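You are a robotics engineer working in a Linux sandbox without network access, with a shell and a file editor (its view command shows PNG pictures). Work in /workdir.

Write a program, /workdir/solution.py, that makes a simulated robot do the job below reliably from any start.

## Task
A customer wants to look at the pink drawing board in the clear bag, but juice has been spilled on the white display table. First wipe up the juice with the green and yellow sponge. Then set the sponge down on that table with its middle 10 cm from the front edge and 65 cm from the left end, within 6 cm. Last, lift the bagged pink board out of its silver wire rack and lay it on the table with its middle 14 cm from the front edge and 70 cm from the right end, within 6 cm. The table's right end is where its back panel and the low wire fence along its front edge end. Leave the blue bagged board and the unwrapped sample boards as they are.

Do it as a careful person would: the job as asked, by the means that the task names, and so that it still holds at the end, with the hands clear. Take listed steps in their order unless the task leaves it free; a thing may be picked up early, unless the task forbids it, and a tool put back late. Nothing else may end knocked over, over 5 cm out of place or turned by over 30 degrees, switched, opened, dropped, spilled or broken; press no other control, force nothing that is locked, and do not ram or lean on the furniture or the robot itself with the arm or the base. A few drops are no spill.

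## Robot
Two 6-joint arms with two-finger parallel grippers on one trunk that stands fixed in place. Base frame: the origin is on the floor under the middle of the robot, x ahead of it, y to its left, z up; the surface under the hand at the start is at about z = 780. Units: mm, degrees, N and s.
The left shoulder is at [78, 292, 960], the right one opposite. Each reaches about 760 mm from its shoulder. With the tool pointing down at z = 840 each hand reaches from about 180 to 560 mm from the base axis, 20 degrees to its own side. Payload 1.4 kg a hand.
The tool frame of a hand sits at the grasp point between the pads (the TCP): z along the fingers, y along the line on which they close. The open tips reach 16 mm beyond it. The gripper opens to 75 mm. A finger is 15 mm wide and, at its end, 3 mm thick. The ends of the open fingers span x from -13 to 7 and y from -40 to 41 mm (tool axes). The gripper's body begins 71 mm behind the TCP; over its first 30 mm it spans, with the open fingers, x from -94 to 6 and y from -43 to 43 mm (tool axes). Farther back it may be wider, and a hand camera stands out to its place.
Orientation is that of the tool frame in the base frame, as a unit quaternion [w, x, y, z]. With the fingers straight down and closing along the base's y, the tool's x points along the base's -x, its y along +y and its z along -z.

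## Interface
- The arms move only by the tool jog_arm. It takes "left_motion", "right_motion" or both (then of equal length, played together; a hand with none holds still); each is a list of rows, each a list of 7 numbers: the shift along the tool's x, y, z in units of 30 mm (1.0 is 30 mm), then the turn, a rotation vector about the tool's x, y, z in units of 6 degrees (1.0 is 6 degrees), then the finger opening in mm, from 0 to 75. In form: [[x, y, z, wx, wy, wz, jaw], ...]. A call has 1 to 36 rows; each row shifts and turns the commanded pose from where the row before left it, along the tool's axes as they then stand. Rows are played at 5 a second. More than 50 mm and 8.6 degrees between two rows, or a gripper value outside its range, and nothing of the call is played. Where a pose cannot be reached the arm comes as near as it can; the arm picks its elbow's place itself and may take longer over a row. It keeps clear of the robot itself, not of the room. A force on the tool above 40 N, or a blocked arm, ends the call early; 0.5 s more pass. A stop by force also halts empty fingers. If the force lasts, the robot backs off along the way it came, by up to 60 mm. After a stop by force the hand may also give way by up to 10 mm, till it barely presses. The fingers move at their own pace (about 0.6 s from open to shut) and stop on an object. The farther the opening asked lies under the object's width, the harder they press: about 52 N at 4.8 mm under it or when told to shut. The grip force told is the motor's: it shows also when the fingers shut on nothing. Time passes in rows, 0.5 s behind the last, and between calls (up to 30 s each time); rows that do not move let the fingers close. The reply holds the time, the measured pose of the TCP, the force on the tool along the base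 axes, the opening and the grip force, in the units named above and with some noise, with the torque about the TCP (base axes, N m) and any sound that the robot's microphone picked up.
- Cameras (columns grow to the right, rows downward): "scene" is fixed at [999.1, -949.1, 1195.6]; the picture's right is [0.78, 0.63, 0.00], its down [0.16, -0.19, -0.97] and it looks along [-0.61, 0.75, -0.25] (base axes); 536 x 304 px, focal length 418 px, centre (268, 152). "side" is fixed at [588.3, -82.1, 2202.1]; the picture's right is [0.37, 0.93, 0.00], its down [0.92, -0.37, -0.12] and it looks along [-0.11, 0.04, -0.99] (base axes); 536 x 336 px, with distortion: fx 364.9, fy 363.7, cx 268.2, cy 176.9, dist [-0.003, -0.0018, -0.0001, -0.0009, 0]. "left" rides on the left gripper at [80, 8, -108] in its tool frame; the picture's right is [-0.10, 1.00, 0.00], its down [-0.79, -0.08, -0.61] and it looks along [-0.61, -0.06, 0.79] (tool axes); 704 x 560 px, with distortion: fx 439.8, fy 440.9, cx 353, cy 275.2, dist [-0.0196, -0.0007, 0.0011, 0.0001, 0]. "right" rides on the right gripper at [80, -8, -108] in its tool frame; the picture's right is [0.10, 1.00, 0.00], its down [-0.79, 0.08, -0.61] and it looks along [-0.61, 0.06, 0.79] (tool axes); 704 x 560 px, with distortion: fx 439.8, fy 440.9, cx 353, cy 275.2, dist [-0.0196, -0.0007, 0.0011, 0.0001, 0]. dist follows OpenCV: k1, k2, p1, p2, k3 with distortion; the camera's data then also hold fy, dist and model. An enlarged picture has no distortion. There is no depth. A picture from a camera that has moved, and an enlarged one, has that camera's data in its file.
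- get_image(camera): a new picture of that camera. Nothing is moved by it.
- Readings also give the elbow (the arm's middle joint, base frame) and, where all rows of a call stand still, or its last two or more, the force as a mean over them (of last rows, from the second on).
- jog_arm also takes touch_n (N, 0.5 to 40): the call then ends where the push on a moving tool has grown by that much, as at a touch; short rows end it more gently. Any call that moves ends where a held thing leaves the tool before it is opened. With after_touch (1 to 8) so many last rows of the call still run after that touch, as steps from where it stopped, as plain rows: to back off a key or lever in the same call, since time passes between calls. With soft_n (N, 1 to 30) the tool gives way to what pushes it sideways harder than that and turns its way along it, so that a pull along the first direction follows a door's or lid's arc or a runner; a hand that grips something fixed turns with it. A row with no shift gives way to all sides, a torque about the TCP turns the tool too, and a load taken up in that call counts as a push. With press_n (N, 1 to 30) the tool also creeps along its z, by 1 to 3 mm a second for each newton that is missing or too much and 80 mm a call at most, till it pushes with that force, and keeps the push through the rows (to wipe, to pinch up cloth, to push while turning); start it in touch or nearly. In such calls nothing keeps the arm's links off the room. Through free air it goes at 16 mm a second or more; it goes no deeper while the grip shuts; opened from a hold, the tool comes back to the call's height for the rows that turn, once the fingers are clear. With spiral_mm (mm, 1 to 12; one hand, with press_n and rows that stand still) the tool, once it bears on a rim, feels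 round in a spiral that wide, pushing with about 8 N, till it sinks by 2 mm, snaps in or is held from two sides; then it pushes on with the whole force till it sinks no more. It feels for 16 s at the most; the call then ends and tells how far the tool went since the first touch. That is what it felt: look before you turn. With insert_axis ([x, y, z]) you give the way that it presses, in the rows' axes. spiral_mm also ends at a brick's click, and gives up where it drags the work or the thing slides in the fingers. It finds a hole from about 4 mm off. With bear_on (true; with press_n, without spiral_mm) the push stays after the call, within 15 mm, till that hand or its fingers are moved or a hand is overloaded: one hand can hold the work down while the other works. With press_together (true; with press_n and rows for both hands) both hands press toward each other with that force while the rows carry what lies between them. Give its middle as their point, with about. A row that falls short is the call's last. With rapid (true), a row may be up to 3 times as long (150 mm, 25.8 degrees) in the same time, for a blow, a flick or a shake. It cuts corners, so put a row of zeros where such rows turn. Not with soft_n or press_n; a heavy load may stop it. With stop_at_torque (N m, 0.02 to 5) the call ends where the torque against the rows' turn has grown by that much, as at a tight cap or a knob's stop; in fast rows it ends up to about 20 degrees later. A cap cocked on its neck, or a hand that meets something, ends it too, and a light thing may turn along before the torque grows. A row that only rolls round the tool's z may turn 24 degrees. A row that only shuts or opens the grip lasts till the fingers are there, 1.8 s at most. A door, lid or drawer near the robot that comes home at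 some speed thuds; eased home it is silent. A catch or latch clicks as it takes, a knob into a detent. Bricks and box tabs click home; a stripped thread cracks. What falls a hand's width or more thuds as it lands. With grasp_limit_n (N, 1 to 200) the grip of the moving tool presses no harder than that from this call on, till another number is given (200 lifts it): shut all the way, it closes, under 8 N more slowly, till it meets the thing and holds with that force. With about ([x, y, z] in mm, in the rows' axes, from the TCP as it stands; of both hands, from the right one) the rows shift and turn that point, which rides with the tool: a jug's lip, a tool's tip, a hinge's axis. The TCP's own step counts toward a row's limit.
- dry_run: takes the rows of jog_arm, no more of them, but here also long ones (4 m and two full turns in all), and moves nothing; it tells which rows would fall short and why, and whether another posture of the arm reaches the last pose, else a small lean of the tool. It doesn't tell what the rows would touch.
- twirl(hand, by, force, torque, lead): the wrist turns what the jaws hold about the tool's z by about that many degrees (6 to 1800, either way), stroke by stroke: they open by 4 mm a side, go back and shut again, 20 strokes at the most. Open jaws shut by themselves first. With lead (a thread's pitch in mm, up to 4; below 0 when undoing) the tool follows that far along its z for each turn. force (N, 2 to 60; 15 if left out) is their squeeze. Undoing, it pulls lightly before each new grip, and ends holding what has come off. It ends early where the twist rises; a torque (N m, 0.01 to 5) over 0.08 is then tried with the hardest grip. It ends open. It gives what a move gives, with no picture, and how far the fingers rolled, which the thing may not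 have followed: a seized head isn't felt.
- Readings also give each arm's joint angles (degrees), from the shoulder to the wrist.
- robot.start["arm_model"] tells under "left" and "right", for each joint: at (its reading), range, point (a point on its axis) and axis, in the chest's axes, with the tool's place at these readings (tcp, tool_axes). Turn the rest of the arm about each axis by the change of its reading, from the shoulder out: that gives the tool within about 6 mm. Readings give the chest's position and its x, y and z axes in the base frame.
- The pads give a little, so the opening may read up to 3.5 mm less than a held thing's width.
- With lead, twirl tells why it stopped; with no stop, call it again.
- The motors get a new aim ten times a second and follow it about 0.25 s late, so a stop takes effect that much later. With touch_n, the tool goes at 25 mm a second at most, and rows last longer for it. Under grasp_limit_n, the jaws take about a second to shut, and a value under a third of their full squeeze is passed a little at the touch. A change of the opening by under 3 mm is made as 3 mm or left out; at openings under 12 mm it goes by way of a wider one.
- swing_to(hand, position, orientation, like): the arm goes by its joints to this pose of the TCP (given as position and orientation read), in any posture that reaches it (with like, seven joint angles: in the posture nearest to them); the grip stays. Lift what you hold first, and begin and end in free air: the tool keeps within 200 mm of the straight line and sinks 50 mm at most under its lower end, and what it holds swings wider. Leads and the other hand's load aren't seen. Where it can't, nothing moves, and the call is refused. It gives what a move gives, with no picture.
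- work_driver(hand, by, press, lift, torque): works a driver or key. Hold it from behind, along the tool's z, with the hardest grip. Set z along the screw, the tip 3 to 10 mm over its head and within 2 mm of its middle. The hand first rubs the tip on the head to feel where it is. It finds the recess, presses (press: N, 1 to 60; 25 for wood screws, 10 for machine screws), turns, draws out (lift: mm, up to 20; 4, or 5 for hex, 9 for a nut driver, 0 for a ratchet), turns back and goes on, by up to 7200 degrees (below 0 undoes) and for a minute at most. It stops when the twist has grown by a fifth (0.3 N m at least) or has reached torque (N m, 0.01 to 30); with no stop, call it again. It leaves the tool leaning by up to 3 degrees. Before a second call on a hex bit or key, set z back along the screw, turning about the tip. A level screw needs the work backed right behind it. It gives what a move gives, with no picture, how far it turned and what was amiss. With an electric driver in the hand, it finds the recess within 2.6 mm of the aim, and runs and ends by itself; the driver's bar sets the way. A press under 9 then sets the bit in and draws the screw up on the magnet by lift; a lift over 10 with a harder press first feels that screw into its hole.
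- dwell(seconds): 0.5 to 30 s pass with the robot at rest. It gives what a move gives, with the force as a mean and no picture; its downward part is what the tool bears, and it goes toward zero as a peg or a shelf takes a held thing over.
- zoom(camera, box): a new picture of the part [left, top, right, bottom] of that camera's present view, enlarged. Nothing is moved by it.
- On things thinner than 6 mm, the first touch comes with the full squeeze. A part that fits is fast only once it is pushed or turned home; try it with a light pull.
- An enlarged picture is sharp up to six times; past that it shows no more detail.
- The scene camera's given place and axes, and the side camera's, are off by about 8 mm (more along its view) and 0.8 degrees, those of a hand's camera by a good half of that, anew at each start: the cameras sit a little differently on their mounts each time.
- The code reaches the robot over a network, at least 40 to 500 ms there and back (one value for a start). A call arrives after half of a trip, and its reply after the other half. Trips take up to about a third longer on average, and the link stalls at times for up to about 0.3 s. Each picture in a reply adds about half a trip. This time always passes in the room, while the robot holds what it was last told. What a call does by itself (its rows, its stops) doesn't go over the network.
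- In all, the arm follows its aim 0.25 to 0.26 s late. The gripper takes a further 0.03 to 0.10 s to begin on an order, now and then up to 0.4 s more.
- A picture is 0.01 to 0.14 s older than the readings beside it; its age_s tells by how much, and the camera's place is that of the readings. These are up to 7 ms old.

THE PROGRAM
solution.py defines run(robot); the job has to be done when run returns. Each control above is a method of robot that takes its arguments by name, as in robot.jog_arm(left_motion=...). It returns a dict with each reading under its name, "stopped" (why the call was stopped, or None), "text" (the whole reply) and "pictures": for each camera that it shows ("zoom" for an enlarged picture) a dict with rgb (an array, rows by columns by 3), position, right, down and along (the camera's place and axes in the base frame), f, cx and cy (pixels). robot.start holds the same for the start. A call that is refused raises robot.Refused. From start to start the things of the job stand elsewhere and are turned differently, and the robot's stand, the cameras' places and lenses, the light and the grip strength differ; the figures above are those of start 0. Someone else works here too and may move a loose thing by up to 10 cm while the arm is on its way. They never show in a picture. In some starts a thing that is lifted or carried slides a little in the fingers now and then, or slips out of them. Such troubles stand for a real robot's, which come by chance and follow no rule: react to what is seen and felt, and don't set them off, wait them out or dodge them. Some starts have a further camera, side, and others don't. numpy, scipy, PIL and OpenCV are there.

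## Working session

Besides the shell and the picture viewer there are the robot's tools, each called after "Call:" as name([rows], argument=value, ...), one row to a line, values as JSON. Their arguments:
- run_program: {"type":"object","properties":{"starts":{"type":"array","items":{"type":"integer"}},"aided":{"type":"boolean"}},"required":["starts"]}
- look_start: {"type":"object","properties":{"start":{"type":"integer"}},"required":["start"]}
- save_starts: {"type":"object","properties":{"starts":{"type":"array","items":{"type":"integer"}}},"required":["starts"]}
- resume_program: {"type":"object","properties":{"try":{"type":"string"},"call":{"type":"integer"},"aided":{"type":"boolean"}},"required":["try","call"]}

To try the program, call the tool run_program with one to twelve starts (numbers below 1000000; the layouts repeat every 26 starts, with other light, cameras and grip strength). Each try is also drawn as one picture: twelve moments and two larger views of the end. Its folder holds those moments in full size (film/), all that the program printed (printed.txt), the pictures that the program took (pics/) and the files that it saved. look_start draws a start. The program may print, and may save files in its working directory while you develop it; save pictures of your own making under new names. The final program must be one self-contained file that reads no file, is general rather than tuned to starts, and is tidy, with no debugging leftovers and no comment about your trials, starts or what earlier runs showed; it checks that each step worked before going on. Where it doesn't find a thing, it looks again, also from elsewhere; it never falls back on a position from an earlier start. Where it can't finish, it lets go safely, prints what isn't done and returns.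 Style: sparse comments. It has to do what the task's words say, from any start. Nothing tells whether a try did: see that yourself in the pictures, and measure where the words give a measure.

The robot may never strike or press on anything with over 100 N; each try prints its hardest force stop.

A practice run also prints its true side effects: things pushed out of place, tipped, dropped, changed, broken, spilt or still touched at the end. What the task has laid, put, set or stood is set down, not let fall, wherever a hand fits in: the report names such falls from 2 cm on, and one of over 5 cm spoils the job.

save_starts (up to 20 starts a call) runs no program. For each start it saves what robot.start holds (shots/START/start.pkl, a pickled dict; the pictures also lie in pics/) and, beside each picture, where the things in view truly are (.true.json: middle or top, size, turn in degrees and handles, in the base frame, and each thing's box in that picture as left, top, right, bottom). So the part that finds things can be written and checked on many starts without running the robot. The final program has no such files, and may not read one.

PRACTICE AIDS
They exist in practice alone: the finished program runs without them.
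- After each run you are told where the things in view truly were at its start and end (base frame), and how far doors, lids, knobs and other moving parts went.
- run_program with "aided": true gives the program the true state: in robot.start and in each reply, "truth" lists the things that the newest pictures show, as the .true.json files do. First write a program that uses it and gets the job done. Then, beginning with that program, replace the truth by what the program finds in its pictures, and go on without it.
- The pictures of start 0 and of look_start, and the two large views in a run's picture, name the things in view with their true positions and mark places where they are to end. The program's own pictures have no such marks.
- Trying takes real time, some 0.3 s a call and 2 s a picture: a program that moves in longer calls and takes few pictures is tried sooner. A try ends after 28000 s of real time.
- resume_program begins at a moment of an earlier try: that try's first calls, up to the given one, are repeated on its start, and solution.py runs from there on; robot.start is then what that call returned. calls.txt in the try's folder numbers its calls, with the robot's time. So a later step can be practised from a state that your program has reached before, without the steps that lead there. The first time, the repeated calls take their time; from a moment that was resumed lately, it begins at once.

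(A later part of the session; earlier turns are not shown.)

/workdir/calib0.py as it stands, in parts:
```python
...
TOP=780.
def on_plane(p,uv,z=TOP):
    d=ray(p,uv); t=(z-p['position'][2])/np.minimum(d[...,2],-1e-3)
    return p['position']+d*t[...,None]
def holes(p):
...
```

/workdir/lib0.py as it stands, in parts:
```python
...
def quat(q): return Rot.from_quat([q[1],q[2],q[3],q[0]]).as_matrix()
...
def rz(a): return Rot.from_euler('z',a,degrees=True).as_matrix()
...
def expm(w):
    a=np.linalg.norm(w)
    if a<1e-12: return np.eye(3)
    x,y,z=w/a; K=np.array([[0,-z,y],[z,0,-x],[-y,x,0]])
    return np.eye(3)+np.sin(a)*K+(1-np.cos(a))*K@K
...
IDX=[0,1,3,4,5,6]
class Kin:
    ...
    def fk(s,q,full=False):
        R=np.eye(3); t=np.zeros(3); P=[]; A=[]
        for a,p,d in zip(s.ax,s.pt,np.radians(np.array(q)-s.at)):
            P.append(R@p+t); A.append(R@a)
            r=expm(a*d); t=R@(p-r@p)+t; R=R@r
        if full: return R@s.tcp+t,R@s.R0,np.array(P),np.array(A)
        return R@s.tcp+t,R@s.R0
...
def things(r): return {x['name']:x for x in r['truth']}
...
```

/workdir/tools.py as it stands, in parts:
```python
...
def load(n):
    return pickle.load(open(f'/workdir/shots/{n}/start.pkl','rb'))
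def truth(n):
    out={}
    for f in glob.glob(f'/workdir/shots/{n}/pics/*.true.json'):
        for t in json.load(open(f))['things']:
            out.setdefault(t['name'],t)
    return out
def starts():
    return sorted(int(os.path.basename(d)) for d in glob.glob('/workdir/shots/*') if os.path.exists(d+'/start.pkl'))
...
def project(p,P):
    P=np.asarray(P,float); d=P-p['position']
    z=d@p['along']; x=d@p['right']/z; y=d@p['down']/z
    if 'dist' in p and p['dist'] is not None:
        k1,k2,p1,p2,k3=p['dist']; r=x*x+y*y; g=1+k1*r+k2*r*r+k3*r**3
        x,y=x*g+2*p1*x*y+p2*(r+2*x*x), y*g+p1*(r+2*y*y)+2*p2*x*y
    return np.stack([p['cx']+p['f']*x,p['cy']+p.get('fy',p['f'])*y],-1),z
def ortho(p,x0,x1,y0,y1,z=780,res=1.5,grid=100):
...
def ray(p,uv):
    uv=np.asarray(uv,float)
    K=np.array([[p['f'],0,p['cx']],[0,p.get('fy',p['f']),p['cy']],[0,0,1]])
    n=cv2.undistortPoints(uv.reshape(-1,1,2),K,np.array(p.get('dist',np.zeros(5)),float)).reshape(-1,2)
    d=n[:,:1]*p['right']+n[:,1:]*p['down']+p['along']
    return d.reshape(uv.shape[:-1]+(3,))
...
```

View /workdir/view/a.png

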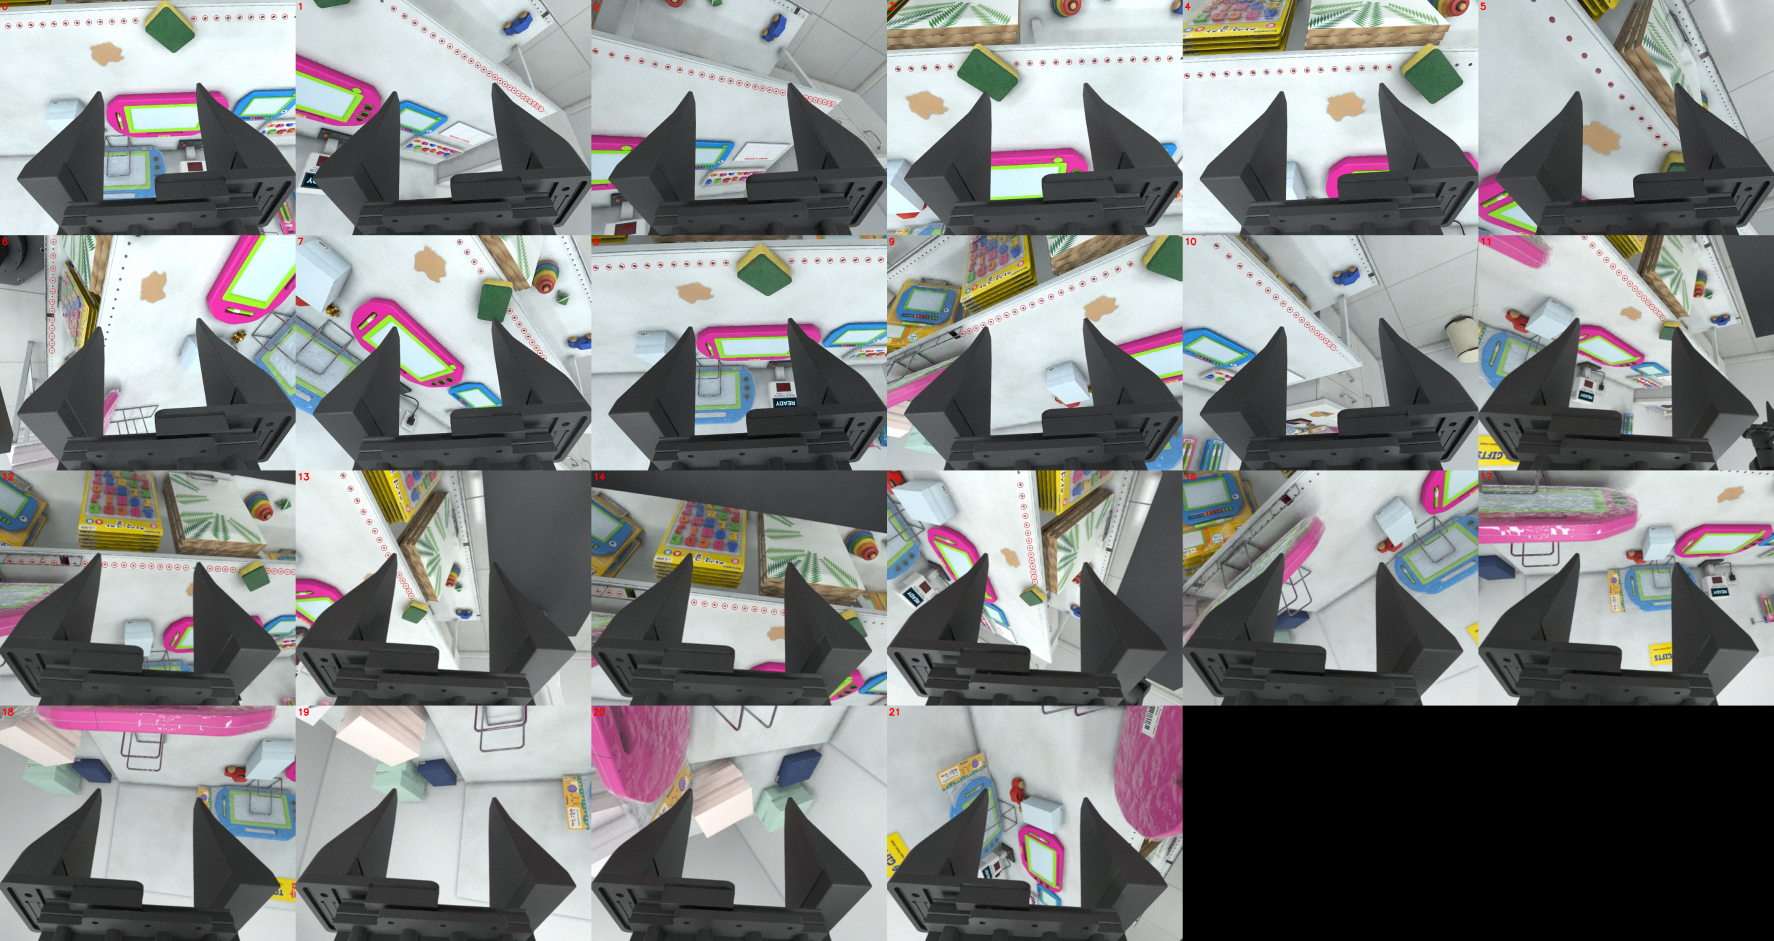

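```bash
cd /workdir; cat > calib1.py <<'E'
from calib0 import *
import sys
def campose(K,q,p,x):
    # true camera from the read one, with joint offsets x[:6] (deg) and mount x[6:9] mm, x[9:12] deg
    a,A=K.fk(q); b,B=K.fk(q+x[:6])
    C=np.c_[p['right'],p['down'],p['along']]
    pos=b+B@(A.T@(p['position']-a)+x[6:9]); C=B@expm(np.radians(x[9:12]))@A.T@C
    return dict(p,position=pos,right=C[:,0],down=C[:,1],along=C[:,2])
def data(run,side):
    L=pickle.load(open(run+'/log.pkl','rb')); st=L[-1][2]; K=Kin(st,side); V=[]
    tab=np.array(things(st)['display table front']['top'])
    for tag,cam,r,last in L[:-1]:
        if cam!=side: continue
        p=r['pictures'][cam]; h=holes(p)
        if h:
            P=on_plane(p,h[1]); c=np.polyfit(h[0],P,1)
            if abs(P[:,0].mean()-(tab[0]-110))>70: continue
            V.append((np.array(last[side+'_joint angles'])[IDX],p,h[0],h[1],c[1,1]))
    return K,V,tab
if __name__=='__main__':
  np.set_printoptions(precision=1)
  for run in sys.argv[1:]:
    for side in('left','right'):
        K,V,tab=data(run,side); n=len(V)
        def res(x,out=False):
            r=[x[:6]/3,x[6:9]/4,x[9:12]/0.5,[x[13]/0.01],[(x[14]-25)/0.5]]; e=[]
            for i,(q,p,k,uv,y0) in enumerate(V):
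                P=np.c_[np.zeros(len(k)),k*x[14],np.zeros(len(k))]@rz(x[13]).T+[x[12],x[15+i],TOP]
                d=(project(campose(K,q,p,x),P)[0]-uv); e.append(np.sqrt((d**2).mean())); r.append(d.ravel()/np.sqrt(len(k))/0.4)
            return np.array(e) if out else np.concatenate(r)
        x0=np.r_[np.zeros(12),tab[0]-110,0,25,[v[4] for v in V]]
        s=least_squares(res,x0); x=s.x
        print(run,side,'dq',x[:6],'mount',x[6:9],x[9:12],'row',(x[12]-tab[0]+140).round(1),'pitch',x[14].round(2)); print('   rms',res(x,True),'phase',(x[15:]-tab[1])%25)
        print('   tcp err',[(K.fk(v[0]+x[:6])[0]-K.fk(v[0])[0]).round().tolist() for v in V[:4]])
E
python3 calib1.py runs/007_start{0,3,4,14,20}
```

```text
runs/007_start0 left dq [ 1.1  0.2 -0.1  0.2  3.9 -2.2] mount [-4.7 -5.6  0.9] [ 0.1 -0.4  0.2] row 27.4 pitch 25.09
   rms [0.5 0.2 0.3 0.4 0.3 0.4 0.1 0.3 0.2 0.4 0.3] phase [ 8.6 10.2 10.6  6.5  7.4  8.1  7.6 10.1  9.6  6.9 10.4]
   tcp err [[-0.0, 8.0, -0.0], [-5.0, 5.0, -1.0], [-4.0, 4.0, 3.0], [-2.0, 6.0, 1.0]]
runs/007_start0 right dq [-0.7  0.3  0.6 -0.6 -1.3  0.1] mount [ 0.1  0.4 -9.4] [ 0.1  0.2 -0. ] row 26.9 pitch 24.72
   rms [0.4 0.2 0.3 0.2 0.2 0.2 0.4 0.3] phase [ 5.2  6.1  6.2  5.5  3.2 24.2  3.9  5.4]
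   tcp err [[1.0, 2.0, -3.0], [1.0, 2.0, -3.0], [0.0, 2.0, -4.0], [1.0, 1.0, -3.0]]
runs/007_start3 left dq [ 0.7  1.  -0.8 -0.7  1.7  4.4] mount [-3.8  0.3 -6.2] [ 0.  -0.5 -0.1] row 32.1 pitch 24.94
   rms [0.4 0.3 0.5 0.6 0.3 0.6 0.3 0.5 0.3 0.5] phase [3.1 3.3 3.6 1.  1.8 1.  4.1 3.6 2.  4.1]
   tcp err [[7.0, -2.0, 1.0], [7.0, 3.0, -1.0], [7.0, 2.0, -1.0], [6.0, -0.0, -2.0]]
runs/007_start3 right dq [ 0.5  0.3  0.5 -1.3  1.4 -1.8] mount [-2.8  0.1 -4.6] [ 0.4 -0.8 -0. ] row 25.5 pitch 24.69
   rms [0.1 0.1 0.1 0.1 0.2] phase [ 1.1  4.2  1.7  4.3 24.5]
   tcp err [[6.0, 1.0, -2.0], [4.0, 1.0, -4.0], [5.0, 3.0, -3.0], [3.0, 1.0, -5.0]]
runs/007_start4 left dq [0.1 0.5 0.2 1.  0.6 1. ] mount [0.1 0.2 2.3] [-0.1  0.5 -0. ] row 23.0 pitch 25.12
   rms [0.5 0.3 0.5 0.3 0.3 0.4 0.2 0.3 0.3 0.3 0.2] phase [1.5 5.  5.8 1.6 2.1 4.1 2.2 5.4 4.1 1.4 5.6]
   tcp err [[-4.0, 1.0, -3.0], [-3.0, -2.0, -4.0], [-3.0, -3.0, -3.0], [-5.0, -1.0, -2.0]]
runs/007_start4 right dq [ 0.3  1.2 -0.5 -0.9  1.7 -1.6] mount [-2.8 -0.7  4.5] [ 0.  -0.1 -0. ] row 30.4 pitch 25.0
   rms [0.1 0.2 0.2 0.3 0.1 0.2] phase [ 2.5  3.8  3.5  5.   3.3 23.7]
   tcp err [[9.0, 2.0, -1.0], [7.0, 3.0, -4.0], [8.0, 4.0, -3.0], [6.0, 3.0, -6.0]]
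runs/007_start14 left dq [-0.1  0.9 -0.4  3.2 -0.6  3.6] mount [ 2.4 -2.7 -5.4] [ 0.5  0.1 -0. ] row 12.9 pitch 24.9
   rms [0.3 0.2 0.3 0.5 0.3 0.2 0.3 0.4 0.5 0.4 0.3] phase [1.4 2.7 3.8 0.3 1.6 0.  3.8 3.6 3.8 2.3 3.7]
   tcp err [[-11.0, -4.0, -3.0], [-6.0, -10.0, -4.0], [-6.0, -11.0, -5.0], [-10.0, -8.0, -1.0]]
runs/007_start14 right dq [ 1.5  1.3  0.9  3.6  0.6 -1.8] mount [ 1.5 -2.6 -1.5] [-0.   0.3  0. ] row -8.5 pitch 24.83
   rms [0.5 0.3 1.5] phase [13.8 10.7 23.9]
   tcp err [[-11.0, -7.0, -12.0], [-10.0, -12.0, -8.0], [-12.0, -7.0, -16.0]]
runs/007_start20 left dq [ 0.4  0.9 -1.1 -1.1  1.3 -0.3] mount [ 2.3  0.7 -3.7] [-0.1 -0.1 -0. ] row 34.9 pitch 25.0
   rms [0.4 0.3 0.6 0.6 0.2 0.7 0.2 0.2 0.3 0.4 0.4] phase [5.3 7.2 9.1 5.4 5.6 4.4 8.2 6.7 7.5 5.7 7.9]
   tcp err [[9.0, 2.0, 2.0], [6.0, 7.0, 1.0], [6.0, 8.0, 2.0], [8.0, 5.0, -1.0]]
runs/007_start20 right dq [-0.4  1.   0.3  0.8 -0.9  2.3] mount [-1.   2.5 -3.3] [-0.2  0.2 -0. ] row 15.2 pitch 24.84
   rms [0.1 0.3 0.2 0.2 0.2] phase [ 7.3  7.3  4.3  7.6 10. ]
   tcp err [[-3.0, 1.0, -6.0], [-4.0, -1.0, -6.0], [-4.0, -2.0, -8.0], [-0.0, 1.0, -7.0]]
```

```bash
cd /workdir; cat > tips0.py <<'E'
from calib0 import *
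def tips(ims,side):
    g=np.max([im.max(2) for im in ims],0); g=cv2.GaussianBlur(g,(0,0),0.8)
    n,lab=cv2.connectedComponents(cv2.morphologyEx((g<115).astype('u1'),cv2.MORPH_OPEN,np.ones((3,3))))
    m=np.isin(lab,[l for l in np.unique(lab[-3,200:500]) if l])
    out=[]
    for a,b in((120,353),(353,600)):
        v,u=np.nonzero(m[:,a:b]); top=v.min(); s=v<top+6
        out.append([u[s].mean()+a+.5,top])
    return np.array(out),m
if __name__=='__main__':
  for side in('left','right'):
    out=[]
    for n in starts():
        s=load(n); p=s['pictures'][side]; uv,m=tips([p['rgb']],side)
        R=quat(s[side+'_orientation']); o=R.T@(p['position']-s[side+'_position']); d=ray(p,uv)@R
        t=(16-o[2])/d[:,2]; P=o+d*t[:,None]
        if abs(uv[0,1]-uv[1,1])<45 and 60<P[1,1]-P[0,1]<95 and uv[:,1].min()>160: out.append(P[:,:2].ravel())
    out=np.array(out); print(side,len(out),'mean',out.mean(0),'sd',out.std(0),'gap',np.mean(out[:,3]-out[:,1]),np.std(out[:,3]-out[:,1]))
  for n in starts():
    s=load(n); t=truth(n); tab=np.array(t['display table front']['top'][:2])-[535,400]
    im=ortho(s['pictures']['side'],400+tab[0],680+tab[0],-150+tab[1],500+tab[1],res=1,grid=0)
    lab=cv2.cvtColor(im,cv2.COLOR_RGB2LAB).astype(float); lab-=np.median(lab.reshape(-1,3),0)
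    m=(lab[...,2]>10)&(lab[...,1]>3)&(lab[...,0]>-70)
    k,l,st,c=cv2.connectedComponentsWithStats(m.astype('u1')); i=1+st[1:,4].argmax()
    co=np.array(t['sponge']['corners'])[:,:2]; e=np.roll(co,1,0)-co; e=e[np.linalg.norm(e,axis=1).argmax()]
    print(n,'spill',np.round([680-c[i,1],500-c[i,0]]),st[i,2:],'sponge',np.array(t['sponge']['centre'][:2])-tab,round((np.degrees(np.arctan2(e[1],e[0]))+90)%180-90),end=' | ' if n%2==0 else '\n')
E
python3 tips0.py
```

```text
left 6 mean [  3.7 -38.3   4.3  38.2] sd [3.4 3.  4.1 7.1] gap 76.49861375016944 5.2640345303693925
right 17 mean [  5.5 -38.7   5.3  40.7] sd [4.2 2.4 4.2 3.3] gap 79.34013719006094 3.640708273998586
0 spill [511. 147.] [  76   70 3727] sponge [493. 415.] -3 | 1 spill [515. 162.] [  77   70 3625] sponge [428. 265.] 80
2 spill [498. 162.] [  77   72 3826] sponge [508. 373.] 6 | 3 spill [513. 154.] [  75   70 3681] sponge [435. 303.] 46
4 spill [489. 148.] [  76   71 3771] sponge [472. 290.] -21 | 5 spill [515. 149.] [  74   69 3470] sponge [484. 380.] -15
7 spill [502. 156.] [  72   67 3394] sponge [476. 415.] -59
8 spill [521. 159.] [  75   71 3655] sponge [442. 285.] -55 | 9 spill [515. 146.] [  78   71 3963] sponge [436. 296.] -23
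10 spill [510. 157.] [  68   65 3210] sponge [489. 256.] 1 | 11 spill [514. 155.] [  75   70 3826] sponge [438. 424.] 29
12 spill [512. 157.] [  77   73 4016] sponge [484. 366.] -80 | 14 spill [509. 142.] [  72   66 3479] sponge [456. 344.] -44 | 15 spill [517. 153.] [  77   71 3862] sponge [437. 287.] 35
16 spill [528. 143.] [  73   66 3401] sponge [495. 383.] -29 | 17 spill [505. 154.] [  76   70 3755] sponge [495. 359.] 76
18 spill [511. 151.] [  74   68 3783] sponge [462. 313.] 85 | 19 spill [525. 160.] [  76   74 3986] sponge [439. 381.] -27
20 spill [511. 145.] [  75   70 3626] sponge [436. 405.] -61 | 21 spill [514. 153.] [  78   72 3921] sponge [481. 391.] 86
23 spill [507. 150.] [  73   67 3510] sponge [464. 299.] -3
24 spill [514. 150.] [  74   62 3355] sponge [464. 283.] -89 | 25 spill [515. 148.] [  77   74 3996] sponge [480. 266.] 1
26 spill [504. 146.] [  79   73 3905] sponge [493. 415.] -3 | 27 spill [516. 154.] [  77   72 3920] sponge [428. 265.] 80
32 spill [503. 131.] [  73   71 3668] sponge [435. 343.] 66 | 
```

```bash
cd /workdir; ls; ls runs; cat lib0.py; cat tools.py
```

```text
calib0.py
calib1.py
exp
kin.py
lib0.py
pics
plan1.py
runs
shots
solution.py
start0
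tips0.py
tools.py
view
003_start9
004_start0
005_start0
006_start0
007_start0
007_start1
007_start14
007_start20
007_start3
007_start4
import numpy as np, pickle, time
from scipy.spatial.transform import Rotation as Rot
np.set_printoptions(precision=1,suppress=True,linewidth=200)
def quat(q): return Rot.from_quat([q[1],q[2],q[3],q[0]]).as_matrix()
def frame(z,y):
    z=np.array(z,float); z/=np.linalg.norm(z); y=np.array(y,float); y-=z*(y@z); y/=np.linalg.norm(y)
    return np.c_[np.cross(y,z),y,z]
def rz(a): return Rot.from_euler('z',a,degrees=True).as_matrix()
def ry(a): return Rot.from_euler('y',a,degrees=True).as_matrix()
def rx(a): return Rot.from_euler('x',a,degrees=True).as_matrix()
def expm(w):
    a=np.linalg.norm(w)
    if a<1e-12: return np.eye(3)
    x,y,z=w/a; K=np.array([[0,-z,y],[z,0,-x],[-y,x,0]])
    return np.eye(3)+np.sin(a)*K+(1-np.cos(a))*K@K
def logm(R): return Rot.from_matrix(R).as_rotvec()
DOWN=frame([0,0,-1],[0,1,0])
LOG=[]
IDX=[0,1,3,4,5,6]
class Kin:
    def __init__(s,start,side):
        m=start['arm_model'][side]; c=np.array(start['chest position'])
        s.at=np.array(m['at'])[IDX]; s.rng=np.array(m['range'])[IDX]
        s.pt=np.array(m['point'])[IDX]+c; s.ax=np.array(m['axis'])[IDX]
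        s.ax/=np.linalg.norm(s.ax,axis=1)[:,None]
        s.tcp=np.array(m['tcp'])+c; s.R0=Rot.from_matrix(np.array(m['tool_axes']).T).as_matrix()
    def fk(s,q,full=False):
        R=np.eye(3); t=np.zeros(3); P=[]; A=[]
        for a,p,d in zip(s.ax,s.pt,np.radians(np.array(q)-s.at)):
            P.append(R@p+t); A.append(R@a)
            r=expm(a*d); t=R@(p-r@p)+t; R=R@r
        if full: return R@s.tcp+t,R@s.R0,np.array(P),np.array(A)
        return R@s.tcp+t,R@s.R0
    def ik(s,p,R,q):
        q=np.array(q,float)
        for k in range(60):
            a,b,P,A=s.fk(q,True)
            e=np.r_[p-a,300*logm(R@b.T)]
            if np.linalg.norm(e)<0.05: break
            J=np.r_[np.cross(A,a-P).T,300*A.T]
            d=np.degrees(np.linalg.solve(J.T@J+25*np.eye(6),J.T@e))
            q+=d*min(1,15/max(np.abs(d).max(),1e-9))
        margin=min((q-s.rng[:,0]).min(),(s.rng[:,1]-q).min())
        return q,(margin if np.linalg.norm(e)<1 else -99)
class Arm(Kin):
    def __init__(s,robot,side):
        Kin.__init__(s,robot.start,side)
        s.r=robot; s.side=side; s.read(robot.start); s.jaw=s.w
    def read(s,r):
        s.last=r; s.p=np.array(r[s.side+'_position']); s.R=quat(r[s.side+'_orientation']); s.w=r[s.side+'_width']; s.F=np.array(r[s.side+'_ft_force']); s.M=np.array(r[s.side+'_moment']); s.q=np.array(r[s.side+'_joint angles'])[IDX]
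    def rows(s,poses,step=30,turn=6):
        cp,cR=s.p,s.R; out=[]; q=s.q; worst=99
        for p,R in poses:
            p=np.array(p,float); w=np.degrees(logm(cR.T@R))
            n=max(1,int(np.ceil(max(np.linalg.norm(p-cp)/step,np.linalg.norm(w)/turn))))
            d=(p-cp)/n
            for k in range(n):
                out.append([*(cR.T@d/30),*(w/n/6),s.jaw]); cR=cR@expm(np.radians(w/n)); cp=cp+d
                q,m=s.ik(cp,cR,q); worst=min(worst,m)
        if worst<1: print('   !! margin',worst,q)
        s.cp,s.cR=cp,cR
        return [[float(v) for v in r] for r in out]
    def play(s,rows,tag='',**k):
        for i in range(0,len(rows),36):
            r=s.r.jog_arm(**{s.side+'_motion':rows[i:i+36]},**k); s.read(r)
            if r['stopped']: break
        print(tag,s.side[0],'t',r['clock'],'p',s.p,'err',s.p-s.cp,'rot',np.degrees(logm(s.R@s.cR.T)),'F',s.F,'M',s.M*10,'w',s.w,r[s.side+'_gripper_force'],'q',s.q.round(),r['stopped'] or '')
        extra=[l for l in r['text'].split('\n') if not l.startswith(('left_','right_','clock','chest')) and 'joints allow' not in l]
        if extra: print('   ',extra)
        return r
    def path(s,poses,step=30,turn=6,jaw=None,tag='',**k):
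        if jaw is not None: s.jaw=jaw
        return s.play(s.rows(poses,step,turn),tag,**k)
    def go(s,p,R=None,**k):
        return s.path([(p,s.R if R is None else R)],**k)
    def goq(s,q,**k):
        n=int(np.abs(q-s.q).max()/4)+1
        return s.path([s.fk(s.q+(q-s.q)*(i+1)/n) for i in range(n)],step=45,turn=8,**k)
    def goj(s,p,R,seed=None,**k):
        q,m=s.ik(np.array(p,float),R,s.q if seed is None else seed)
        if m<0: print('  !! unreachable',p,q,m); return
        return s.goq(q,**k)
    def hold(s,n=2,jaw=None,tag='',**k):
        if jaw is not None: s.jaw=jaw
        s.cp,s.cR=s.p,s.R
        return s.play([[0,0,0,0,0,0,s.jaw]]*n,tag,**k)
def snap(robot,cam,tag='',arm=None):
    r=robot.get_image(camera=cam); LOG.append((tag,cam,r,arm.last if arm else None))
    if 'truth' in r:
        for t in r['truth']:
            if t['name'] in SHOW: print('      truth',tag,{k:v for k,v in t.items() if k in('name','centre','yaw','tilt','foot_top_z','now')})
    return r
SHOW=['bagged drawing board','header card']
def save(): pickle.dump(LOG,open('log.pkl','wb'))
def things(r): return {x['name']:x for x in r['truth']}
def lean(a,sg=1):
    a=np.radians(a); return frame([np.sin(a),0,-np.cos(a)],sg*np.array([np.cos(a),0,np.sin(a)]))
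def board(heading,lean_,tilt=0):
    B=np.array([[0,0,1],[1,0,0],[0,1,0]],float)
    return rz(heading)@ry(-lean_)@rx(tilt)@B
def grip(beta):
    b=np.radians(beta); return frame([-np.sin(b),-np.cos(b),0],[0,0,1])
def rel(robot,R,tag,cam='right'):
    r=robot.get_image(camera=cam); LOG.append((tag,cam,r,R.last)); T=things(r)
    t=T.get('bagged drawing board')
    if t: print('      truth',tag,t['centre'],t['yaw'],t['tilt'],t['foot_top_z'],'in hand',R.R.T@(np.array(t['centre'])-R.p),'card',T.get('header card',{}).get('now'))
    return T
import pickle, json, glob, os, numpy as np, cv2
from PIL import Image, ImageDraw
def load(n):
    return pickle.load(open(f'/workdir/shots/{n}/start.pkl','rb'))
def truth(n):
    out={}
    for f in glob.glob(f'/workdir/shots/{n}/pics/*.true.json'):
        for t in json.load(open(f))['things']:
            out.setdefault(t['name'],t)
    return out
def starts():
    return sorted(int(os.path.basename(d)) for d in glob.glob('/workdir/shots/*') if os.path.exists(d+'/start.pkl'))
def sheet(ims,cols,path,labels=None,scale=1):
    h=max(i.shape[0] for i in ims); w=max(i.shape[1] for i in ims)
    rows=(len(ims)+cols-1)//cols
    S=np.zeros((rows*h,cols*w,3),np.uint8)
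    for k,i in enumerate(ims):
        i=np.ascontiguousarray(i).copy()
        if labels: cv2.putText(i,str(labels[k]),(4,22),0,0.7,(255,0,0),2)
        S[k//cols*h:k//cols*h+i.shape[0],k%cols*w:k%cols*w+i.shape[1]]=i
    if scale!=1: S=cv2.resize(S,None,fx=scale,fy=scale,interpolation=cv2.INTER_AREA if scale<1 else cv2.INTER_CUBIC)
    Image.fromarray(S).save(path)
def project(p,P):
    P=np.asarray(P,float); d=P-p['position']
    z=d@p['along']; x=d@p['right']/z; y=d@p['down']/z
    if 'dist' in p and p['dist'] is not None:
        k1,k2,p1,p2,k3=p['dist']; r=x*x+y*y; g=1+k1*r+k2*r*r+k3*r**3
        x,y=x*g+2*p1*x*y+p2*(r+2*x*x), y*g+p1*(r+2*y*y)+2*p2*x*y
    return np.stack([p['cx']+p['f']*x,p['cy']+p.get('fy',p['f'])*y],-1),z
def ortho(p,x0,x1,y0,y1,z=780,res=1.5,grid=100):
    xs=np.arange(x1,x0,-res); ys=np.arange(y1,y0,-res)
    X,Y=np.meshgrid(xs,ys,indexing='ij')
    uv,d=project(p,np.stack([X,Y,np.full_like(X,z)],-1))
    uv[d<=0]=-10
    im=cv2.remap(p['rgb'],uv[...,0].astype('f4'),uv[...,1].astype('f4'),cv2.INTER_CUBIC)
    if grid:
        for x in range(int(np.ceil(x0/grid))*grid,int(x1),grid):
            r=int((x1-x)/res); cv2.putText(im,str(x),(0,r),0,0.4,(255,0,0),1)
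            for y in range(int(np.ceil(y0/grid))*grid,int(y1),grid):
                c=int((y1-y)/res); cv2.drawMarker(im,(c,r),(255,0,0),cv2.MARKER_CROSS,5)
        for y in range(int(np.ceil(y0/grid))*grid,int(y1),grid):
            cv2.putText(im,str(y),(int((y1-y)/res)-10,12),0,0.4,(255,0,0),1)
    return im
def ray(p,uv):
    uv=np.asarray(uv,float)
    K=np.array([[p['f'],0,p['cx']],[0,p.get('fy',p['f']),p['cy']],[0,0,1]])
    n=cv2.undistortPoints(uv.reshape(-1,1,2),K,np.array(p.get('dist',np.zeros(5)),float)).reshape(-1,2)
    d=n[:,:1]*p['right']+n[:,1:]*p['down']+p['along']
    return d.reshape(uv.shape[:-1]+(3,))
def planeview(p,o,ex,ey,x0,x1,y0,y1,res=1.0,grid=50):
    xs=np.arange(x0,x1,res); ys=np.arange(y1,y0,-res)
    X,Y=np.meshgrid(xs,ys)
    uv,d=project(p,np.array(o)+X[...,None]*np.array(ex)+Y[...,None]*np.array(ey)); uv[d<=0]=-10
    im=cv2.remap(p['rgb'],uv[...,0].astype('f4'),uv[...,1].astype('f4'),cv2.INTER_CUBIC)
    for x in range(int(np.ceil(x0/grid))*grid,int(x1),grid):
        cv2.putText(im,str(x),(int((x-x0)/res)-10,12),0,0.4,(255,0,0),1)
        for y in range(int(np.ceil(y0/grid))*grid,int(y1),grid):
            cv2.drawMarker(im,(int((x-x0)/res),int((y1-y)/res)),(0,0,255),cv2.MARKER_CROSS,5)
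            if x<x0+grid: cv2.putText(im,str(y),(0,int((y1-y)/res)),0,0.4,(255,0,0),1)
    return im
```

```bash
cd /workdir; cat calib0.py; cat calib1.py; cat tips0.py; cat exp/e4.py; cat exp/e3.py
```

```text
from tools import *; from lib0 import *
from scipy.optimize import least_squares
TOP=780.
def on_plane(p,uv,z=TOP):
    d=ray(p,uv); t=(z-p['position'][2])/np.minimum(d[...,2],-1e-3)
    return p['position']+d*t[...,None]
def holes(p):
    g=cv2.cvtColor(p['rgb'],cv2.COLOR_RGB2GRAY); bg=cv2.medianBlur(g,31).astype('f4')
    dark=np.clip(1-cv2.GaussianBlur(g.astype('f4'),(0,0),0.7)/np.maximum(bg,1),0,1)
    n,lab,st,cen=cv2.connectedComponentsWithStats(((dark>0.2)&(bg>90)).astype('u1'))
    w,h,a=st[:,2],st[:,3],st[:,4]
    ok=(a>=3)&(a<400)&(a>0.45*w*h)&(np.maximum(w,h)<3*np.minimum(w,h)); ok[0]=False
    ok&=(st[:,0]>0)&(st[:,1]>0)&(st[:,0]+w<g.shape[1])&(st[:,1]+h<g.shape[0])
    from scipy import ndimage as ndi
    uv=np.array(ndi.center_of_mass(dark,lab,np.flatnonzero(ok))).reshape(-1,2)[:,::-1]+0.5
    if len(uv)<8: return None
    P=on_plane(p,uv)[:,:2]; keep=np.linalg.norm(P-p['position'][:2],axis=1)<900; uv,P=uv[keep],P[keep]
    best=[]
    D=P[None]-P[:,None]; dist=np.linalg.norm(D,axis=2)
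    used=set()
    for i,j in zip(*np.nonzero((dist>20)&(dist<31)&(D[...,1]>0.9*dist))):
        if i in used: continue
        chain={0:i,1:j}
        for sg in (1,-1):
            k=1 if sg>0 else 0; miss=0
            while miss<8:
                k+=sg; ks=np.array(sorted(chain,key=lambda m:abs(m-k))[:6])
                c=np.polyfit(ks,P[[chain[m] for m in ks]],1); e=np.linalg.norm(P-(c[0]*k+c[1]),axis=1)
                if e.min()<2.5+0.7*miss: chain[k]=e.argmin(); miss=0
                else: miss+=1 if len(chain)>3 else 8
        if len(chain)>=6: used|=set(chain.values())
        if len(chain)>len(best): best=chain
    if len(best)<8: return None
    ks=np.array(sorted(best)); return ks-ks[0],uv[[best[k] for k in ks]]
if __name__=='__main__':
    import sys
    ims=[]
    for tag,cam,r,last in pickle.load(open(sys.argv[1]+'/log.pkl','rb'))[:-1]:
        p=r['pictures'][cam]; h=holes(p); im=p['rgb'].copy()
        if h:
            P=on_plane(p,h[1]); c=np.polyfit(h[0],P,1)
            print(tag,len(h[0]),'pitch',np.linalg.norm(c[0]).round(2),'ang',np.degrees(np.arctan2(-c[0,0],c[0,1])).round(1),P[0],P[-1])
            for u in h[1]: cv2.circle(im,tuple(u.astype(int)),7,(255,0,0),1)
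        ims.append(im)
    sheet(ims,6,'view/a.png',list(range(len(ims))),scale=0.42)
from calib0 import *
import sys
def campose(K,q,p,x):
    # true camera from the read one, with joint offsets x[:6] (deg) and mount x[6:9] mm, x[9:12] deg
    a,A=K.fk(q); b,B=K.fk(q+x[:6])
    C=np.c_[p['right'],p['down'],p['along']]
    pos=b+B@(A.T@(p['position']-a)+x[6:9]); C=B@expm(np.radians(x[9:12]))@A.T@C
    return dict(p,position=pos,right=C[:,0],down=C[:,1],along=C[:,2])
def data(run,side):
    L=pickle.load(open(run+'/log.pkl','rb')); st=L[-1][2]; K=Kin(st,side); V=[]
    tab=np.array(things(st)['display table front']['top'])
    for tag,cam,r,last in L[:-1]:
        if cam!=side: continue
        p=r['pictures'][cam]; h=holes(p)
        if h:
            P=on_plane(p,h[1]); c=np.polyfit(h[0],P,1)
            if abs(P[:,0].mean()-(tab[0]-110))>70: continue
            V.append((np.array(last[side+'_joint angles'])[IDX],p,h[0],h[1],c[1,1]))
    return K,V,tab
if __name__=='__main__':
  np.set_printoptions(precision=1)
  for run in sys.argv[1:]:
    for side in('left','right'):
        K,V,tab=data(run,side); n=len(V)
        def res(x,out=False):
            r=[x[:6]/3,x[6:9]/4,x[9:12]/0.5,[x[13]/0.01],[(x[14]-25)/0.5]]; e=[]
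            for i,(q,p,k,uv,y0) in enumerate(V):
                P=np.c_[np.zeros(len(k)),k*x[14],np.zeros(len(k))]@rz(x[13]).T+[x[12],x[15+i],TOP]
                d=(project(campose(K,q,p,x),P)[0]-uv); e.append(np.sqrt((d**2).mean())); r.append(d.ravel()/np.sqrt(len(k))/0.4)
            return np.array(e) if out else np.concatenate(r)
        x0=np.r_[np.zeros(12),tab[0]-110,0,25,[v[4] for v in V]]
        s=least_squares(res,x0); x=s.x
        print(run,side,'dq',x[:6],'mount',x[6:9],x[9:12],'row',(x[12]-tab[0]+140).round(1),'pitch',x[14].round(2)); print('   rms',res(x,True),'phase',(x[15:]-tab[1])%25)
        print('   tcp err',[(K.fk(v[0]+x[:6])[0]-K.fk(v[0])[0]).round().tolist() for v in V[:4]])
from calib0 import *
def tips(ims,side):
    g=np.max([im.max(2) for im in ims],0); g=cv2.GaussianBlur(g,(0,0),0.8)
    n,lab=cv2.connectedComponents(cv2.morphologyEx((g<115).astype('u1'),cv2.MORPH_OPEN,np.ones((3,3))))
    m=np.isin(lab,[l for l in np.unique(lab[-3,200:500]) if l])
    out=[]
    for a,b in((120,353),(353,600)):
        v,u=np.nonzero(m[:,a:b]); top=v.min(); s=v<top+6
        out.append([u[s].mean()+a+.5,top])
    return np.array(out),m
if __name__=='__main__':
  for side in('left','right'):
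    out=[]
    for n in starts():
        s=load(n); p=s['pictures'][side]; uv,m=tips([p['rgb']],side)
        R=quat(s[side+'_orientation']); o=R.T@(p['position']-s[side+'_position']); d=ray(p,uv)@R
        t=(16-o[2])/d[:,2]; P=o+d*t[:,None]
        if abs(uv[0,1]-uv[1,1])<45 and 60<P[1,1]-P[0,1]<95 and uv[:,1].min()>160: out.append(P[:,:2].ravel())
    out=np.array(out); print(side,len(out),'mean',out.mean(0),'sd',out.std(0),'gap',np.mean(out[:,3]-out[:,1]),np.std(out[:,3]-out[:,1]))
  for n in starts():
    s=load(n); t=truth(n); tab=np.array(t['display table front']['top'][:2])-[535,400]
    im=ortho(s['pictures']['side'],400+tab[0],680+tab[0],-150+tab[1],500+tab[1],res=1,grid=0)
    lab=cv2.cvtColor(im,cv2.COLOR_RGB2LAB).astype(float); lab-=np.median(lab.reshape(-1,3),0)
    m=(lab[...,2]>10)&(lab[...,1]>3)&(lab[...,0]>-70)
    k,l,st,c=cv2.connectedComponentsWithStats(m.astype('u1')); i=1+st[1:,4].argmax()
    co=np.array(t['sponge']['corners'])[:,:2]; e=np.roll(co,1,0)-co; e=e[np.linalg.norm(e,axis=1).argmax()]
    print(n,'spill',np.round([680-c[i,1],500-c[i,0]]),st[i,2:],'sponge',np.array(t['sponge']['centre'][:2])-tab,round((np.degrees(np.arctan2(e[1],e[0]))+90)%180-90),end=' | ' if n%2==0 else '\n')
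def run(robot):
    L=Arm(robot,'left'); R=Arm(robot,'right')
    if R.p[2]<950:
        R.go(R.p+[40,0,60],ry(-15)@DOWN); R.go(R.p+[-20,0,180],ry(-35)@DOWN)
    elif R.p[1]<-300:
        pass
    R.goq(np.array([R.q[0],-25,80,80,90,0.]))
    for q in [(0,-10,90,80,90,0),(-40,5,75,82,90,0),(-45,10,80,75,100,-20),(-20,20,75,84,90,-20),(20,20,80,80,90,20),(25,25,95,60,90,80),(10,0,80,82,90,-60),(10,0,80,82,90,60),(0,-30,125,55,90,0),(35,0,85,84,90,10),(-60,0,90,70,90,0)]:
        L.goq(np.array(q,float)); L.hold(1); snap(robot,'left','L',L)
    for q in [(45,-15,85,84,90,0),(55,0,85,84,90,55),(60,0,85,84,90,-10),(65,20,80,80,90,65),(65,-20,110,65,110,-20),(50,-20,90,84,110,90),(20,-35,95,84,90,20),(-10,-30,85,84,90,0),(-25,0,55,86,90,0),(-20,10,50,86,90,70),(0,10,45,86,90,-80)]:
        R.goq(np.array(q,float)); R.hold(1); snap(robot,'right','R',R)
    LOG.append(('start',None,robot.start,None))
    save()
def run(robot):
    L=Arm(robot,'left'); R=Arm(robot,'right')
    T=things(robot.start); c=np.array(T['bagged drawing board']['centre']); tab=np.array(T['display table front']['top'])
    L.goq(np.array([-60,0,90,70,90,0.]))
    if R.p[2]<950:
        R.go(R.p+[40,0,60],ry(-15)@DOWN); R.go(R.p+[-20,0,180],ry(-35)@DOWN)
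    B=board(0,38); G=B@grip(10); z=G[:,2]; g=c+B@[-8,112,0]
    R.goj(g-z*130+[0,0,20],G)
    R.go(g-z*70,G); rel(robot,R,'pre')
    R.go(g,G,step=12)
    R.hold(4,jaw=0,tag='shut'); rel(robot,R,'shut')
    R.go(R.p+[10,0,60],step=8,tag='lift'); rel(robot,R,'lift')
    R.go([380,-400,1230],board(0,48)@grip(10),step=15,tag='lift'); rel(robot,R,'high')
    R.go([430,-200,1230],board(0,48)@grip(10),step=15,tag='side'); rel(robot,R,'side')
    R.goj(np.array([430,-200,1200]),ry(-40)@DOWN,tag='mid'); rel(robot,R,'mid'); snap(robot,'scene','mid',R)
    for a in (55,70,90):
        R.go([430,-200,1200],ry(-a)@DOWN,turn=2,tag='lean%d'%a); R.hold(8); rel(robot,R,'lean%d'%a)
    snap(robot,'scene','mid',R)
    for lim in (40,30,24,18):
        R.go(R.p+[0,0,1],grasp_limit_n=lim); R.hold(8,tag='lim%d'%lim); rel(robot,R,'lim%d'%lim)
    save()
```

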